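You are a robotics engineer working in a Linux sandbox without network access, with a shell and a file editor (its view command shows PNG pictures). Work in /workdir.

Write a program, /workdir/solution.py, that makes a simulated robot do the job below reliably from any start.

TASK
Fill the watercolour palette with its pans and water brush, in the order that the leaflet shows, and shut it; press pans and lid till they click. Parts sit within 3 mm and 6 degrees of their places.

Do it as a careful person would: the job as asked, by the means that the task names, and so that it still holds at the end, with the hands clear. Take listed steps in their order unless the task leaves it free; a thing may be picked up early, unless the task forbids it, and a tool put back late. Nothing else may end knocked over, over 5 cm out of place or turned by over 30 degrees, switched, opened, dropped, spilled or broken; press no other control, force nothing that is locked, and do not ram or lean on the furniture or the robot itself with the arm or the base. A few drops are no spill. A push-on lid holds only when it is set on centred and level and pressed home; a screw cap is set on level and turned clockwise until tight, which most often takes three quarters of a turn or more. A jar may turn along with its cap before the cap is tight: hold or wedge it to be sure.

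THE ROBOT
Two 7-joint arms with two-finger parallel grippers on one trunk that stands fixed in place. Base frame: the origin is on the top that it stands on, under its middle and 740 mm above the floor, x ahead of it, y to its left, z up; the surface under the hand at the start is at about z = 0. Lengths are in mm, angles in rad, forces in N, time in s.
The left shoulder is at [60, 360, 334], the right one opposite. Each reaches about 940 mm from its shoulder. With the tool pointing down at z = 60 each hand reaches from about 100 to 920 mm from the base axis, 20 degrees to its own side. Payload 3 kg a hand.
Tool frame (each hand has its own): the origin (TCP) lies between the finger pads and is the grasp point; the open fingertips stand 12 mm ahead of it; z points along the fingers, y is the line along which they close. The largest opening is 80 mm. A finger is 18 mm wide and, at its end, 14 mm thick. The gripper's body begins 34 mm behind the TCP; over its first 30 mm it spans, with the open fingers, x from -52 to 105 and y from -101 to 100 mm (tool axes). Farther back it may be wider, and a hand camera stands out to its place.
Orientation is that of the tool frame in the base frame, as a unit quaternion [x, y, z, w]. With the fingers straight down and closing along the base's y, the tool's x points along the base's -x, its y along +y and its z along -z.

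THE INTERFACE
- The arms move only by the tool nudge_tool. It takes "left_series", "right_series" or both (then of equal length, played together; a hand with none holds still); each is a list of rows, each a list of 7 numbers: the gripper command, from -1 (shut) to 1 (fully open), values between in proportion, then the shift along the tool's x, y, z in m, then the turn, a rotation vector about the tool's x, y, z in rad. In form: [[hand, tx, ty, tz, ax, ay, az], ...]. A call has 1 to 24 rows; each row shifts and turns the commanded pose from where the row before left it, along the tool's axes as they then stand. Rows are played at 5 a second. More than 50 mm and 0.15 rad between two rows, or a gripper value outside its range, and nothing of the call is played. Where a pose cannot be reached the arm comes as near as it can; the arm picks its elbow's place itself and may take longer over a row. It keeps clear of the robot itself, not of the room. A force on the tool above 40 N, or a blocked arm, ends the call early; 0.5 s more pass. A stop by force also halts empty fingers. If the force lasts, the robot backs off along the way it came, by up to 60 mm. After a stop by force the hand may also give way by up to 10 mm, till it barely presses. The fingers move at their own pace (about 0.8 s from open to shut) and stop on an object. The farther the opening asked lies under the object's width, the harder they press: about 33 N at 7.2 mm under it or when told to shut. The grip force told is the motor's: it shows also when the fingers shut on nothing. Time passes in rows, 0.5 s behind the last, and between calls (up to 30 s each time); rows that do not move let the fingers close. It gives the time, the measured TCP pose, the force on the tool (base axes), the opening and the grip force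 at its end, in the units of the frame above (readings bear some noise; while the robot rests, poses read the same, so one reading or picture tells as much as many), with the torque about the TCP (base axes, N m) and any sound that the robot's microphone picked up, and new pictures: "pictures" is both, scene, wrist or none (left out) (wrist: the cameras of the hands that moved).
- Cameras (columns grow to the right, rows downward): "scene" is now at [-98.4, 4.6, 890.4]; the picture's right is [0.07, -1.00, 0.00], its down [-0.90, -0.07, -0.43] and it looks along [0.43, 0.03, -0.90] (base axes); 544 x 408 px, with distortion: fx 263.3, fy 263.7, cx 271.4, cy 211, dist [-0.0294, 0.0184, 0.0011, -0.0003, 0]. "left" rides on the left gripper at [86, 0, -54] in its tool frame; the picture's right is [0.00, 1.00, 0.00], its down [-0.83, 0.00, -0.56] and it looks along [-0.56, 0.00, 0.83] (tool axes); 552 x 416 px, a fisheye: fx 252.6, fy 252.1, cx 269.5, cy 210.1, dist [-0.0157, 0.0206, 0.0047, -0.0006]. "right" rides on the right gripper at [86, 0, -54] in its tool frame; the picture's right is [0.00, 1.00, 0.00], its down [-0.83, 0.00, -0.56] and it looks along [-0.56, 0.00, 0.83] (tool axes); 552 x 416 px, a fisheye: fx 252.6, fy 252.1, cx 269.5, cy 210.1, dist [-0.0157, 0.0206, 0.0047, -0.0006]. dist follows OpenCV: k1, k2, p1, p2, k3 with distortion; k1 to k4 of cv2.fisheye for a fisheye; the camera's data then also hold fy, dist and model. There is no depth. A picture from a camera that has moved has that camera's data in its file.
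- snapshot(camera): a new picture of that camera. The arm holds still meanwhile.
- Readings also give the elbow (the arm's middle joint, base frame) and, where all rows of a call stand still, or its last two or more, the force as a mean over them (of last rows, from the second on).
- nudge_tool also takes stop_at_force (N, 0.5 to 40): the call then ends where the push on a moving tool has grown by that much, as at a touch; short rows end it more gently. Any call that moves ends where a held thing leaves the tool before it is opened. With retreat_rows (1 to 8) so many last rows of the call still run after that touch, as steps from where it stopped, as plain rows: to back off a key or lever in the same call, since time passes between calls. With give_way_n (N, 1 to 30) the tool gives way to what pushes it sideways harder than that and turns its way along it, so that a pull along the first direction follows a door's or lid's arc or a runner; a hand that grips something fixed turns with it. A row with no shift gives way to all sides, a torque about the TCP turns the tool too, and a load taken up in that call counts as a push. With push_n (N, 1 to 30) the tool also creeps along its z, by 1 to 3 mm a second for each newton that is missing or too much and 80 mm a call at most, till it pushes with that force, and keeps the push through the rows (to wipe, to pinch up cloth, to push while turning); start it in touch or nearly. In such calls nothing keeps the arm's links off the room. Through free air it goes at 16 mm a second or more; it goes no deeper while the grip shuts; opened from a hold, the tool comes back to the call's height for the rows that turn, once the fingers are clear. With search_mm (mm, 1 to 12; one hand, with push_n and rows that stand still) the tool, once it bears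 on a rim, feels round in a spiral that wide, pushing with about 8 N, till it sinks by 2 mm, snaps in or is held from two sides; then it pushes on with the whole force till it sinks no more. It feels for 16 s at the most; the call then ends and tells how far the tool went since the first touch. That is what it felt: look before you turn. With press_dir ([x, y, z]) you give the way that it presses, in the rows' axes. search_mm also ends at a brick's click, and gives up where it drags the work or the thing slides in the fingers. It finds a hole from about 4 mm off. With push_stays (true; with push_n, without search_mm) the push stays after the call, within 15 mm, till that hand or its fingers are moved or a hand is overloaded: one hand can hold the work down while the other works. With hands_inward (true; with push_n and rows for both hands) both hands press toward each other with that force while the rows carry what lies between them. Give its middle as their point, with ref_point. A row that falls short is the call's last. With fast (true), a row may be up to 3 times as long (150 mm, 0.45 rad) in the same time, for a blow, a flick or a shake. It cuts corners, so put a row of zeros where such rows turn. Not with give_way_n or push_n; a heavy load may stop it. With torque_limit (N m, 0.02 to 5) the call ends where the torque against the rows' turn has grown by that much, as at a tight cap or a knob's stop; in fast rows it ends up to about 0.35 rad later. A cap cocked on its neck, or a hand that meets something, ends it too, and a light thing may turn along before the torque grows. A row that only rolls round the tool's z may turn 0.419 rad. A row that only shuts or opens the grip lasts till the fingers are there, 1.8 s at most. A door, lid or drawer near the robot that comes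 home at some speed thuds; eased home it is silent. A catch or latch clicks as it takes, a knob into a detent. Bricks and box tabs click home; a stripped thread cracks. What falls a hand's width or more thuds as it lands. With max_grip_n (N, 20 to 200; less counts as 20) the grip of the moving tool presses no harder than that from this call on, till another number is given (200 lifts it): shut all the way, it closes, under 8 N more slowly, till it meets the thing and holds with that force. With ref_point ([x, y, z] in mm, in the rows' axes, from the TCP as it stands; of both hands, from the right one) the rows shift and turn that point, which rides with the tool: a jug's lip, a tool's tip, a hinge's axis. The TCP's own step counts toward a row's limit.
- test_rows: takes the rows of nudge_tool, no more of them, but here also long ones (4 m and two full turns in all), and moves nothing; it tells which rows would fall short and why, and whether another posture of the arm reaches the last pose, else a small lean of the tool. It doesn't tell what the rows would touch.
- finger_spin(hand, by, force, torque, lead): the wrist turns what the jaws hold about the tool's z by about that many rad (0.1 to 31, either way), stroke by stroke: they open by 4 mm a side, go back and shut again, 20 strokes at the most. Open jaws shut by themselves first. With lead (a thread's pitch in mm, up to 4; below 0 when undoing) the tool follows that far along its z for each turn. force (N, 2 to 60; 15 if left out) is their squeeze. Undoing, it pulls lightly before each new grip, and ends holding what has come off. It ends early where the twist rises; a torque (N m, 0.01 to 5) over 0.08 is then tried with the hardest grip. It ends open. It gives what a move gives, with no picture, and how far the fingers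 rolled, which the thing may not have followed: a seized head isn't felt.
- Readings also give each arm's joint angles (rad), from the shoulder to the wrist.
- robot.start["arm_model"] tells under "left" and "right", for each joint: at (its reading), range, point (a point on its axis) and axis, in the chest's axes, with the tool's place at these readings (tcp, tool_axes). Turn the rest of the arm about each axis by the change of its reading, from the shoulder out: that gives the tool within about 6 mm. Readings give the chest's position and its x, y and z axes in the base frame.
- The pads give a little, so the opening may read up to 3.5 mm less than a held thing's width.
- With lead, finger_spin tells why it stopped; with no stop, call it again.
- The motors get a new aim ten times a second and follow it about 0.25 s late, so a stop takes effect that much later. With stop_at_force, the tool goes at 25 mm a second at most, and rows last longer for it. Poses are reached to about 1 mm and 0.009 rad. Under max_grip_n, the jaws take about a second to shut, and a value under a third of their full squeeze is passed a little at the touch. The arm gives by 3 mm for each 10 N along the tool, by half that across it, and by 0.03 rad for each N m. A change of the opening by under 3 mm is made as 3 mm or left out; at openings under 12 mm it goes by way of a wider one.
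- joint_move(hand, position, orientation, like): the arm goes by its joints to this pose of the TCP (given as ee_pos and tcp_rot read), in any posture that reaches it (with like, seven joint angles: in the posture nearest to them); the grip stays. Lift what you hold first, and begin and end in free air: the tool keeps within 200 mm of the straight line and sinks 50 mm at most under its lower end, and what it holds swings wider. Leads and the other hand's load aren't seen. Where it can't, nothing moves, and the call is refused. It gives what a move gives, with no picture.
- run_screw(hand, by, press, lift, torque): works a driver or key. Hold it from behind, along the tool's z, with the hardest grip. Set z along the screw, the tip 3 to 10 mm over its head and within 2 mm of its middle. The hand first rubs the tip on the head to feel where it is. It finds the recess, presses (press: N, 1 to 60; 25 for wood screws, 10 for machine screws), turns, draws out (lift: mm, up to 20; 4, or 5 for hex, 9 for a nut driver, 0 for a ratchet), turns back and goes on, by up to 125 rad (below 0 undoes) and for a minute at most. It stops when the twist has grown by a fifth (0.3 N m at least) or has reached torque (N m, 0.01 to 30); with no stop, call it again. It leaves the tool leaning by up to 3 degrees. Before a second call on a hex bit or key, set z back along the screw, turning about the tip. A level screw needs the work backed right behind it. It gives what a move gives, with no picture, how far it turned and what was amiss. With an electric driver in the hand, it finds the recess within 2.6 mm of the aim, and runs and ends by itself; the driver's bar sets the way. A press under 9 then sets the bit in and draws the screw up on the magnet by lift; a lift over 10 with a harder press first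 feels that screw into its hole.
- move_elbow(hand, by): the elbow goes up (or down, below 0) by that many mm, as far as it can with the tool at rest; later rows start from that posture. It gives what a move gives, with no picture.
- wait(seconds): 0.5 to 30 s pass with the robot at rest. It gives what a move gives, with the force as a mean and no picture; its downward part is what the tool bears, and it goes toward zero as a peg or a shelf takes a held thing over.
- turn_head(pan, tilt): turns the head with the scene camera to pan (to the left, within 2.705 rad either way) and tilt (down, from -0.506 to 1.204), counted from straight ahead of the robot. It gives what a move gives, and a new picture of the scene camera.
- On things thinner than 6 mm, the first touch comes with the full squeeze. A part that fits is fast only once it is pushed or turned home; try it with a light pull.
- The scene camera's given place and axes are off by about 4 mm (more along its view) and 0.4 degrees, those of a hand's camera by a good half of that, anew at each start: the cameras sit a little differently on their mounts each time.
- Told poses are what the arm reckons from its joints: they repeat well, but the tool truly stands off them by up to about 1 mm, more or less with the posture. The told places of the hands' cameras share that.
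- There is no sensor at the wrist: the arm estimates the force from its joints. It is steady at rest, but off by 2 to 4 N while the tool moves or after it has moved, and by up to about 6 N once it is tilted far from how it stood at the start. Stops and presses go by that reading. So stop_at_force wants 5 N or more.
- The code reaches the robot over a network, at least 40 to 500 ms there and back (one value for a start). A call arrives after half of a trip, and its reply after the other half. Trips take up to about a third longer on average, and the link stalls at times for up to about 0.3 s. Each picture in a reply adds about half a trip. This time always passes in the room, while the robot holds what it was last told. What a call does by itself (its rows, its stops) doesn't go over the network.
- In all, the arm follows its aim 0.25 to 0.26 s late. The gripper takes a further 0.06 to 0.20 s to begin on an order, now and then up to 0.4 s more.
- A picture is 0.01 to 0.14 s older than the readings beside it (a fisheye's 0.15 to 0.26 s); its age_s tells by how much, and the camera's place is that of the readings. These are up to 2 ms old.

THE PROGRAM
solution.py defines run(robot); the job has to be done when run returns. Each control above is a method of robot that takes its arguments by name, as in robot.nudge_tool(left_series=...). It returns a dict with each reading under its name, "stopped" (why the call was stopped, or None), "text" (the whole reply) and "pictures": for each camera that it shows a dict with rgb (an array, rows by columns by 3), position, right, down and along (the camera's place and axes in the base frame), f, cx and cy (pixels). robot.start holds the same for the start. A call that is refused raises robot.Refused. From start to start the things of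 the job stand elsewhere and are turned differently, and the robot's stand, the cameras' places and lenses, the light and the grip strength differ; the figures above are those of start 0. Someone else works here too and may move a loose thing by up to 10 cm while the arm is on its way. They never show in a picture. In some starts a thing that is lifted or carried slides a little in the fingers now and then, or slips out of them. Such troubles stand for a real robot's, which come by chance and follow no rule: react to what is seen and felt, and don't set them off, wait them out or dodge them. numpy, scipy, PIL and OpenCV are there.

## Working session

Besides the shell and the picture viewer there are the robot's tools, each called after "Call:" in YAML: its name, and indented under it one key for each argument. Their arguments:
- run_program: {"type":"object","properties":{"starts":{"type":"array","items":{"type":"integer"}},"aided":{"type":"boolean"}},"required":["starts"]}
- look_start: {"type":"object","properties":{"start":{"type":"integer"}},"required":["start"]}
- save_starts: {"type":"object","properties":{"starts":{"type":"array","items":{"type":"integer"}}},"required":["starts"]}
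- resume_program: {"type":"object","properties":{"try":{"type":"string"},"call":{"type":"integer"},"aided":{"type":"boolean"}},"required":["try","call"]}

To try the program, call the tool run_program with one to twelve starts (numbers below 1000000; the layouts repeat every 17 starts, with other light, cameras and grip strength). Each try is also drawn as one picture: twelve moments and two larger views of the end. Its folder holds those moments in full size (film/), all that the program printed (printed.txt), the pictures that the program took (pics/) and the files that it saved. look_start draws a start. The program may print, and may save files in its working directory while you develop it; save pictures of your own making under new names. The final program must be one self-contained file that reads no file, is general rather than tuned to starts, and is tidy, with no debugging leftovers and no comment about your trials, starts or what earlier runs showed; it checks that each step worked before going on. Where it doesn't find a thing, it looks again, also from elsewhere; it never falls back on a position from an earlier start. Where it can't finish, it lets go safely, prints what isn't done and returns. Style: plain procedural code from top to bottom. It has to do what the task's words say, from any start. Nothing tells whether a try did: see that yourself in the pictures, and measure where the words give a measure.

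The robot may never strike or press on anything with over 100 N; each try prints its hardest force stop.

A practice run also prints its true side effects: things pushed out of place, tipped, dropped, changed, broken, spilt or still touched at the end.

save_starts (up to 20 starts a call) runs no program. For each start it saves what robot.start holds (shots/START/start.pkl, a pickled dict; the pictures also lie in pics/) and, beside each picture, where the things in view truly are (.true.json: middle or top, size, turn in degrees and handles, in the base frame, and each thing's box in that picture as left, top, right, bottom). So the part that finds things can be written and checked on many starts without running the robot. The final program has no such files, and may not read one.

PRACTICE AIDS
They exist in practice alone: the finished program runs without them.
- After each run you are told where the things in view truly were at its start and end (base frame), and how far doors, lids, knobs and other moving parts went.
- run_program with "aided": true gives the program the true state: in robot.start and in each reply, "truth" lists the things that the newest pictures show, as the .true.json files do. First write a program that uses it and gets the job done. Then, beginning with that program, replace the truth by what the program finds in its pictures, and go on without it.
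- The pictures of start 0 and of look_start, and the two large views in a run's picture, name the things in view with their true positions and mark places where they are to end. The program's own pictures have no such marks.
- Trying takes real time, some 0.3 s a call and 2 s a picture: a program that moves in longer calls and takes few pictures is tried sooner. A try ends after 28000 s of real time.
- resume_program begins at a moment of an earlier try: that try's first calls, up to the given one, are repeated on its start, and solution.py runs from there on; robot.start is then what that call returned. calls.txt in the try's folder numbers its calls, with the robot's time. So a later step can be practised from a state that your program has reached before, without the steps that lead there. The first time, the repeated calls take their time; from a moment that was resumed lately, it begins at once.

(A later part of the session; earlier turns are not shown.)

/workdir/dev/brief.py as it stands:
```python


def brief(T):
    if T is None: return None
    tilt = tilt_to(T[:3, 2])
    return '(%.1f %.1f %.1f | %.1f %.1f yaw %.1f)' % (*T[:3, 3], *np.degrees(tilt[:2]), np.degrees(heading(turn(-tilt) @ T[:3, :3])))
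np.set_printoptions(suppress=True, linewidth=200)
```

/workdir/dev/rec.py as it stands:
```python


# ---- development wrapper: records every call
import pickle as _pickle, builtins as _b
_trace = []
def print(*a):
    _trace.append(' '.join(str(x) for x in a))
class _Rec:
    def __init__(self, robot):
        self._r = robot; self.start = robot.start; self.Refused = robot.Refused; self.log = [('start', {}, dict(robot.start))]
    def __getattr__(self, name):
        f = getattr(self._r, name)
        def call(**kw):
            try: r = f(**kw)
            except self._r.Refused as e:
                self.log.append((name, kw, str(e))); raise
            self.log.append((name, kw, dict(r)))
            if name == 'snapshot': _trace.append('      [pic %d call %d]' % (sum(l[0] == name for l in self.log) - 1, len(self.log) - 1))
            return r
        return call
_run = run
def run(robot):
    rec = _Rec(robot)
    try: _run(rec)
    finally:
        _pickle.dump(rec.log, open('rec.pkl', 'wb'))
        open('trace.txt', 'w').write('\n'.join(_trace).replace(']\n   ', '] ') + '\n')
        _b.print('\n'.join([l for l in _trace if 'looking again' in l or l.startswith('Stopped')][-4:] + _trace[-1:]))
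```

```bash
cd /workdir/dev && ls && wc -l parts/*.py && cat build.sh && cat ed.py
```

```text
base.py
brief.py
build.sh
bx.sh
calls.py
collect.py
dims.py
dims2.py
e1.py
e2.py
e3.py
e4.py
ed.py
exp_lid.py
gate.py
geo.py
kin.py
lib.py
parts
parts_v014
parts_v021
rec.py
rl.py
sm.py
t1.py
t10.py
t11.py
t12.py
t13.py
t14.py
t15.py
t16.py
t17.py
t18.py
t19.py
t2.py
t20.py
t21.py
t22.py
t23.py
t24.py
t25.py
t26.py
t3.py
t4.py
t5.py
t6.py
t7.py
t8.py
t9.py
tr.sh
view.py
   48 parts/00_head.py
   64 parts/10_geo.py
  164 parts/20_cam.py
   96 parts/30_models.py
  355 parts/40_find.py
  214 parts/50_move.py
  162 parts/60_plan.py
  378 parts/70_steps.py
 1481 total
#!/bin/bash
cd /workdir/dev
if [ "$1" = final ]; then cat parts/*.py | grep -v '# dev$' > ../solution.py; else cat parts/*.py brief.py rec.py > ../solution.py; fi
python -m py_compile ../solution.py; wc -l ../solution.py
def sub(f,a,b):
    f='/workdir/dev/parts/'+f if '/' not in f else f
    s=open(f).read(); assert s.count(a)==1,(f,s.count(a),a); open(f,'w').write(s.replace(a,b))
def redef(f,name,new):
    import re
    f='/workdir/dev/parts/'+f; s=open(f).read()
    m=re.search(r'^def %s\(.*?(?=^\n\n\S|\Z)'%name,s,re.S|re.M); assert m,name
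    open(f,'w').write(s[:m.start()]+new.lstrip('\n')+s[m.end():])
```

```bash
cd /workdir/dev && cat parts/00_head.py parts/10_geo.py parts/20_cam.py parts/30_models.py
```

```text
"""Fills a pocket watercolour palette in the order of its leaflet, lays the brush in and shuts the lid.

Lengths are in mm and angles in rad. A thing's frame has its origin in its middle, z up, and x along the
line on which the fingers close when they set it in place. A hand's pose is [x, y, z, tilt about x, tilt
about y, yaw], with all angles zero when the fingers point down and close along the base's y. A grip is
the frame of a held thing in the tool's frame. A step that goes wrong raises RuntimeError.
"""
from contextlib import suppress
from functools import lru_cache
from itertools import islice, product
from types import SimpleNamespace

import cv2
import numpy as np
from scipy.optimize import minimize
from scipy.spatial.transform import Rotation

UP = np.array([0.0, 0.0, 1.0])
DOWN = np.diag([-1.0, 1.0, -1.0])

# The parts of the kit, and where they sit in the palette.
PAN, PAINT = np.array([30.0, 19.0, 12.0]), np.array([13.68, 8.2, 5.7])
BRUSH, COLLAR = np.array([12.0, 166.0, 12.0]), (-34.8, -17.3)
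REST, REST_Y = np.array([26.0, 10.0, 17.0]), 38.0
LID, BOARD = np.array([60.0, 188.0, 20.0]), np.array([250.0, 460.0, 6.0])
PALETTE = np.array([60.0, 188.0, 10.0])
PALETTE_STEPS = (((27.0, 91.0), 5.0), ((28.8, 93.7), 1.8), ((28.2, 93.7), -5.0))
WELL, WELL_X, WELL_YS, RIM = (30.7, 19.7), 7.8, 25.0 * np.arange(3, -4, -1), 4.0
TROUGH, TROUGH_X = (13.0, 171.6), -17.0
PANS = [f'pan {k + 1}' for k in range(len(WELL_YS))]
ORDER = PANS + ['brush', 'lid']
SIZES = {**dict.fromkeys(PANS, PAN), 'brush': BRUSH, 'lid': LID, 'palette': PALETTE}
HOMES = {**{name: (WELL_X, y, 7.0) for name, y in zip(PANS, WELL_YS)}, 'brush': (TROUGH_X, 0, 7.0), 'lid': (0, 0, 8.0)}

# Weights for red, green and blue that bring out the parts' colours.
GOLD, SLATE = np.array([0.74, 0.21, -0.95]), np.array([-0.9, 0.0, 0.9])
TEAL, GREY = np.array([-1.0, 0.4, 0.6]), np.ones(3) / 3

# Each arm has the middle of its yaw's range, a lane (x, least y, greatest y) along which it turns freely,
# and a posture in which it is parked.
RIGHT = SimpleNamespace(hand='right', side=-1, yaw=0.785, lane=(330, -150, 340), posture=[0.7, 0, 0, 1.9, 0, 1.2, 0.7])
LEFT = SimpleNamespace(hand='left', side=1, yaw=-0.785, lane=(385, -100, 800),
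                       posture=[0, -0.5, -1.05, 2.55, -0.55, 0.95, -0.75])
SHOULDER, FOOT_RADIUS = np.array([60.0, 360.0, 334.0]), 99.0
UPPER_ARM, FOREARM, WRIST_OFFSET, HAND_LENGTH = 326.6, 392.8, 88.0, 207.0
PAD = (8.75, 9.8, -5.0, 9.8)
CAMERA_PLACE, CAMERA_AXES = (86.0, 0.0, -54.0), np.array([[0, 1, 0], [-0.8269, 0, -0.5623], [-0.5623, 0, 0.8269]])
OPEN, TRAVEL_HEIGHT, LEANS = 80.0, 40.0, np.radians(np.arange(-22.5, 53, 7.5))


# ---------------------------------------------------------------- geometry

def turn(vector):
    return Rotation.from_rotvec(vector).as_matrix()


def frame(place=(0, 0, 0), axes=np.eye(3)):
    T = np.eye(4)
    T[:3, :3], T[:3, 3] = axes, place
    return T


def apply(T, points):
    return np.asarray(points, float) @ T[:3, :3].T + T[:3, 3]


def heading(T):
    return np.arctan2(T[1, 0], T[0, 0])


def level(x, y, z, yaw):
    return frame((x, y, z), turn([0, 0, yaw]))


def wrap(angle, near=0.0):
    return near + (angle - near + np.pi) % (2 * np.pi) - np.pi


def angle_between(a, b):
    return np.arctan2(np.linalg.norm(np.cross(a, b)), np.dot(a, b))


def tilt_to(up):
    """The shortest turn that takes the vertical to the given direction."""
    axis = np.array([-up[1], up[0], 0.0])
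    return axis * angle_between(up, UP) / max(np.linalg.norm(axis), 1e-9)


def corners(size):
    return np.array(list(product((-0.5, 0.5), repeat=3))) * size


def box_distance(points, T, size):
    d = np.abs(apply(np.linalg.inv(T), points)) - np.asarray(size) / 2
    return np.linalg.norm(np.maximum(d, 0), axis=-1) + np.minimum(d.max(axis=-1), 0)


def crosses(eye, points, low, high):
    """Which sight lines from the eye to the points pass through the box."""
    d = points - eye + 1e-9
    a, b = (np.asarray(low) - eye) / d, (np.asarray(high) - eye) / d
    enter, leave = np.minimum(a, b).max(axis=-1), np.maximum(a, b).min(axis=-1)
    return (enter < leave) & (enter < 1) & (leave > 0)


def hand_boxes(opening):
    """Fingers, body and camera as (low, high) corners in the tool frame."""
    h = opening / 2
    return [((-9, h, -8), (9, h + 14, 12)), ((-9, -h - 14, -8), (9, -h, 12)),
            ((-11, h + 4, -34), (11, h + 27, -8)), ((-11, -h - 27, -34), (11, -h - 4, -8)),
            ((-26, -92, -115), (26, 92, -34)), ((-10, -103, -115), (0, 103, -34)), ((-52, -16, -82), (-26, 16, -42)),
            ((-65, -65, -220), (65, 65, -115)), ((26, -15, -90), (110, 15, -44))]


# ---------------------------------------------------------------- pictures

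def develop(picture, opening):
    """A picture with its white balanced, and with the frame and opening of the hand that took it."""
    view = dict(picture, opening=opening, eye=np.asarray(picture['position'], float))
    view['axes'] = np.array([picture['right'], picture['down'], picture['along']], float)
    axes = Rotation.from_matrix(view['axes'].T @ CAMERA_AXES).as_matrix()
    view['tool'] = frame(view['eye'] - axes @ CAMERA_PLACE, axes)
    rgb = picture['rgb'].astype(np.float32)
    lit = rgb[::4, ::4].reshape(-1, 3)
    lit = lit[(lit.min(axis=1) > 25) & (lit.max(axis=1) < 250)]
    tint = lit / lit.mean(axis=1, keepdims=True)
    white = np.ones(3)
    for reach in (0.35, 0.2, 0.12):
        near = np.abs(tint / white - 1).max(axis=1) < reach
        white = np.median(tint[near], axis=0) if near.any() else white
    view['rgb'] = cv2.GaussianBlur(rgb / white.astype(np.float32), (0, 0), 0.6)
    return view


def moved_view(view, T):
    return dict(view, eye=apply(T, view['eye']), axes=view['axes'] @ T[:3, :3].T)


def project(view, points):
    x, y, z = np.moveaxis((points - view['eye']) @ view['axes'].T, -1, 0)
    r = np.hypot(x, y) + 1e-9
    t = np.arctan2(r, z)
    s = t * np.polyval([*view['dist'][3::-1], 1], t * t) / r
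    return np.stack([view['cx'] + view['f'] * x * s, view['cy'] + view['fy'] * y * s], axis=-1)


def sight_lines(view, pixels):
    K = np.array([[view['f'], 0, view['cx']], [0, view['fy'], view['cy']], [0, 0, 1.0]])
    flat = cv2.fisheye.undistortPoints(np.asarray(pixels, float).reshape(-1, 1, 2), K,
                                       np.array(view['dist'][:4], float)).reshape(-1, 2)
    d = np.c_[flat, np.ones(len(flat))] @ view['axes']
    return d / np.linalg.norm(d, axis=1, keepdims=True)


def on_height(view, pixels, z):
    d = sight_lines(view, pixels)
    return view['eye'] + d * ((z - view['eye'][2]) / np.minimum(d[:, 2:], -0.02))


def visible(view, points, blockers=(), margin=2.0):
    """Which points are in the picture and behind neither the hand nor a blocker."""
    rows, columns = view['rgb'].shape[:2]
    u, v = np.moveaxis(project(view, points), -1, 0)
    seen = (np.hypot(u - columns / 2, v - rows / 2) < 0.48 * columns) & (v > 3) & (v < rows - 4)
    back = np.linalg.inv(view['tool'])
    eye, local = apply(back, view['eye']), apply(back, points)
    for low, high in hand_boxes(view['opening'])[:6] if margin is not None else ():
        seen &= ~crosses(eye, local, np.subtract(low, margin), np.add(high, margin))
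    for T, size in blockers:
        back, half = np.linalg.inv(T), np.asarray(size) / 2 + 0.5
        seen &= ~crosses(apply(back, view['eye']), apply(back, points), -half, half)
    return seen


def sample(image, pixels):
    p = pixels.astype(np.float32).reshape(-1, pixels.shape[-2], 2)
    out = cv2.remap(image, p[..., 0], p[..., 1], cv2.INTER_LINEAR, borderMode=cv2.BORDER_REPLICATE)
    return out.reshape(pixels.shape[:-1] + image.shape[2:])


def plane_grid(T, xs, ys):
    X, Y = np.meshgrid(xs, ys, indexing='ij')
    return apply(T, np.stack([X, Y, np.zeros_like(X)], axis=-1))


def rectify(view, grid):
    return sample(view['rgb'], project(view, grid)), visible(view, grid)


def chroma(rgb):
    """Colour without brightness, as a complex number: its angle is the hue, its size the saturation."""
    r, g, b = np.moveaxis(np.asarray(rgb, np.float32), -1, 0)
    return (r - (g + b) / 2 + 0.866j * (g - b)) / (np.maximum(np.maximum(r, g), b) + 4)


def channel(hue):
    """Weights for red, green and blue that respond to this hue and not to grey."""
    return np.cos(hue - np.array([0, 2, 4]) * np.pi / 3)


# ---------------------------------------------------------------- fitting outlines

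def edge(a, b, outward, weights, step=2.0):
    """Samples of a straight edge across which the weighted colour falls in the outward direction."""
    a, b = np.asarray(a, float), np.asarray(b, float)
    length = np.linalg.norm(b - a)
    n = max(2, int(length / step))
    points = a + np.outer((np.arange(n) + 0.5) / n, b - a)
    return np.c_[points, np.tile(np.r_[(b - a) / length, outward, weights], (n, 1))]


def find_edges(view, T, samples, reach, blockers, margin):
    """For each visible sample: its point, where its edge lies in the picture, the normal there, the
    pixels per mm and the contrast."""
    samples = samples[visible(view, apply(T, samples[:, :3]), blockers, margin)]
    if not len(samples):
        return None
    points = apply(T, samples[:, :3])
    pixel = project(view, points)
    along = project(view, points + samples[:, 3:6] @ T[:3, :3].T * 0.1) - pixel
    along /= np.linalg.norm(along, axis=1, keepdims=True) + 1e-9
    normal = along[:, ::-1] * [1, -1]
    outward = project(view, points + samples[:, 6:9] @ T[:3, :3].T * 0.1) - pixel
    normal *= np.sign((normal * outward).sum(axis=1, keepdims=True))
    scale = view['f'] / np.linalg.norm(points - view['eye'], axis=1)
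    window = np.maximum(reach * scale, 1.5)
    offsets = np.arange(-int(2 * window.max()) - 3, int(2 * window.max()) + 4) * 0.5
    line = pixel[:, None] + offsets[:, None] * normal[:, None]
    rgb = sum(sample(view['rgb'], line + s * along[:, None]) for s in (-1, 0, 1)) / 3
    profile = (rgb * samples[:, None, 9:12]).sum(axis=2)
    fall, offsets = profile[:, :-2] - profile[:, 2:], offsets[1:-1]
    peak = (fall[:, 1:-1] >= fall[:, :-2]) & (fall[:, 1:-1] > fall[:, 2:])
    nearness = np.clip(1 - 0.6 * (offsets[1:-1] / window[:, None]) ** 2, 0, 1)
    merit = fall[:, 1:-1] * peak * nearness
    i, k = np.arange(len(points)), merit.argmax(axis=1) + 1
    a, b, c = fall[i, k - 1], fall[i, k], fall[i, k + 1]
    offset = offsets[k] + 0.25 * np.clip((c - a) / np.maximum(2 * b - a - c, 1e-6), -1, 1)
    contrast = np.where(merit.max(axis=1) > 0, b, 0) / (rgb[i, k + 1].max(axis=1) + 8)
    return samples[:, :3], pixel + offset[:, None] * normal, normal, scale, contrast


def shifted(T, change, axes):
    return frame(T[:3, 3] + axes @ change[:3], turn(axes @ change[3:]) @ T[:3, :3])


def fit_outline(views, guess, model, spread, reaches, faint=0.06, blockers=(), axes=np.eye(3), margin=2.0):
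    """Moves a thing's frame till its edges lie on those in the pictures. model gives the edges as seen from
    a place in the thing's frame; spread is how far the guess is trusted along and about the axes.
    Returns the frame, and the share and number of the visible samples that found their edge."""
    change, spread, hits = np.zeros(6), np.asarray(spread, float), np.zeros(0)
    steps = np.diag([0.05] * 3 + [0.001] * 3)
    for reach in reaches:
        T = shifted(guess, change, axes)
        found = [(v, find_edges(v, T, model(apply(np.linalg.inv(T), v['eye'])), reach, blockers, margin))
                 for v in views]
        found = [(v, e) for v, e in found if e is not None]
        if not found:
            return guess, 0.0, 0

        def misses(c):
            moved = shifted(guess, c, axes)
            return np.concatenate([((project(v, apply(moved, e[0])) - e[1]) * e[2]).sum(axis=1) for v, e in found])

        scale, contrast = (np.concatenate([e[k] for _, e in found]) for k in (3, 4))
        noise = np.hypot(0.35, 0.15 * scale)
        clear = np.clip(contrast / faint - 0.5, 0, 1)
        miss = misses(change)
        J = np.stack([(misses(change + s) - miss) / s.sum() for s in steps], axis=1)
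        step = np.zeros(6)
        for width in (0.6, 0.4, 0.25, 0.15):
            weight = clear / noise ** 2 / (1 + ((miss + J @ step) / np.maximum(width * reach * scale, noise)) ** 2) / 4
            step = -np.linalg.solve(J.T @ (J * weight[:, None]) + np.diag(spread ** -2),
                                    J.T @ (weight * miss) + change / spread ** 2)
        change = change + step
        hits = (np.abs(miss + J @ step) < 2.2 * noise) & (clear > 0.5)
    return shifted(guess, change, axes), hits.mean(), int(hits.sum())


def pad_edges(opening):
    dark, h = -np.ones(3) / 3, opening / 2
    return np.vstack([edge(np.multiply(a, (1, s, 1)), np.multiply(b, (1, s, 1)), np.multiply(out, (1, s, 1)), dark, 1.0)
                      for s in (1, -1) for a, b, out in (
                          ((PAD[0], h + PAD[1], PAD[2] + 2), (PAD[0], h + PAD[1], PAD[3] - 1), (0, 1, 0)),
                          ((PAD[0] - 1, h + PAD[1], PAD[2]), (2 - PAD[0], h + PAD[1], PAD[2]), (0, 1, 0)),
                          ((PAD[0], h + 2, PAD[3]), (PAD[0], h + PAD[1] - 1, PAD[3]), (0, 0, 1)),
                          ((-PAD[0], h + 3, PAD[2]), (-PAD[0], h + PAD[1] - 1, PAD[2]), (0, 0, -1)))])


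def mount_error(view):
    """The camera's shift on the hand, from where the open finger pads show. None if they are unclear."""
    tool = view['tool']
    edges, along, right = pad_edges(view['opening']), view['axes'][2], view['axes'][0]
    fits = [fit_outline([view], frame(tool[:3, 3] + a * along + b * right, tool[:3, :3]), lambda eye: edges,
                        [5, 5, 5, 0.003, 0.003, 0.003], (4, 2.5, 1.5, 1), faint=0.1, axes=tool[:3, :3], margin=None)
            for a, b in ((0, 0), (5, 0), (-5, 0), (2, 3), (2, -3))]
    seen, share, _ = max(fits, key=lambda fit: fit[1])
    return apply(np.linalg.inv(seen), tool[:3, 3]) if share > 0.75 else None


def palette_edges(eye, filled, brush):
    """The gold borders of the empty wells and trough, the palette's outline, and the paint in the filled wells."""
    pockets = [(WELL_X, y, WELL) for y in WELL_YS[len(filled):]] + [(TROUGH_X, 0, TROUGH)] * (not brush)
    top = PALETTE[2] / 2
    samples = [rectangle(PAINT, channel(hue), 2.5) + np.r_[HOMES[name], np.zeros(9)] for name, hue in zip(PANS, filled)]
    for axis, sign in product((0, 1), (1, -1)):
        out, run = sign * np.eye(3)[axis], np.eye(3)[1 - axis]
        for x, y, size in pockets:
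            middle = np.array([x, y, top]) - out * size[axis] / 2
            if (eye - middle) @ out > 0.1 * eye[2]:
                middle[2] -= 3.4
            samples.append(edge(middle - run * (size[1 - axis] / 2 - 1.5), middle + run * (size[1 - axis] / 2 - 1.5),
                                out, GOLD))
        middle = max((out * half[axis] + UP * z for half, z in PALETTE_STEPS),
                     key=lambda p: (p - eye) @ out / (eye[2] - p[2]))
        samples.append(edge(middle - run * (PALETTE[1 - axis] / 2 - 7), middle + run * (PALETTE[1 - axis] / 2 - 7),
                            out, GOLD, 3.0))
    return np.vstack(samples)


def rectangle(half, weights, step=1.5):
    x, y, z = half
    return np.vstack([edge((s * x, 1.5 - y, z), (s * x, y - 1.5, z), (s, 0, 0), weights, step) for s in (1, -1)]
                     + [edge((1.5 - x, s * y, z), (x - 1.5, s * y, z), (0, s, 0), weights, step) for s in (1, -1)])


def pan_edges(eye, hue, up):
    """The border of the paint, and of a pan that isn't upright the white, tapering face that lies up."""
    facing = eye[2] - PAINT[2] > (0.3 if up[2] < 0.5 else 0.1) * np.linalg.norm(eye)
    samples = [rectangle(PAINT, channel(hue))[:None if facing else 0]]
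    if up[2] < 0.5:
        axis = np.abs(up).argmax()
        face = rectangle(np.roll(PAN / 2, 2 - axis) * [1, 1, np.sign(up[axis])], GREY)
        face = np.hstack([np.roll(part, axis - 2, axis=1) for part in np.hsplit(face, 4)])
        face[:, :2] *= 0.97 + 0.004 * face[:, 2:3]
        samples.append(face)
    return np.vstack(samples)


def held_pan_edges(eye, hue):
    """The long edges of the paint, of which the rim hides the near one; its ends lie in shadow."""
    near = np.sign(eye[1])
    return np.vstack([edge((-10, side * PAINT[1], z), (10, side * PAINT[1], z), (0, side, 0), channel(hue), 1.0)
                      for side, z in ((near, PAN[2] / 2), (-near, PAINT[2]))])


def lid_edges(eye):
    """The lid's top, and the foot of the walls that face the camera, which are darker than the rest. An end that
    is seen at a grazing angle is left out."""
    samples = []
    for axis, sign in product((0, 1), (1, -1)):
        out, run = sign * np.eye(3)[axis], np.eye(3)[1 - axis] * (LID[1 - axis] / 2 - 4)
        facing = eye @ out - LID[axis] / 2 > 0.1 * eye[2]
        for z, weights in ((1, GREY), (-1, -GREY)) if facing else ((1, SLATE),):
            middle = (out + z * UP) * LID / 2
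            if not axis or angle_between(eye - middle, UP) < 1.2:
                samples.append(edge(middle - run, middle + run, out, weights, 1.2 if axis else 2.5))
    return np.vstack(samples)


def brush_edges(eye):
    """The barrel, which lies towards +y, the collar and the cap."""
    y, r, end = np.array([0, 1.0, 0]), BRUSH[0] / 2, BRUSH[1] / 2
    front = eye * [1, 0, 1] / np.hypot(eye[0], eye[2])
    side = np.cross(y, front)
    samples = [edge(s * r * side + a * y, s * r * side + b * y, s * side, weights, 2.5)
               for s in (1, -1) for a, b, weights in ((COLLAR[1] + 2, end - 6, TEAL), (-66, COLLAR[0] - 2, GREY))]
    for at, lift, out, weights in ((COLLAR[1], r, -1, TEAL), (COLLAR[0], r, 1, GREY),
                                   (-end, 4.2 * np.sign(eye[1] + end), -1, GREY),
                                   (end - 0.8, 3.5 * np.sign(end - eye[1]), 1, TEAL)):
        middle = at * y + lift * front
        samples.append(edge(middle - 2.2 * side, middle + 2.2 * side, out * y, weights, 0.5))
    return np.vstack(samples)
```

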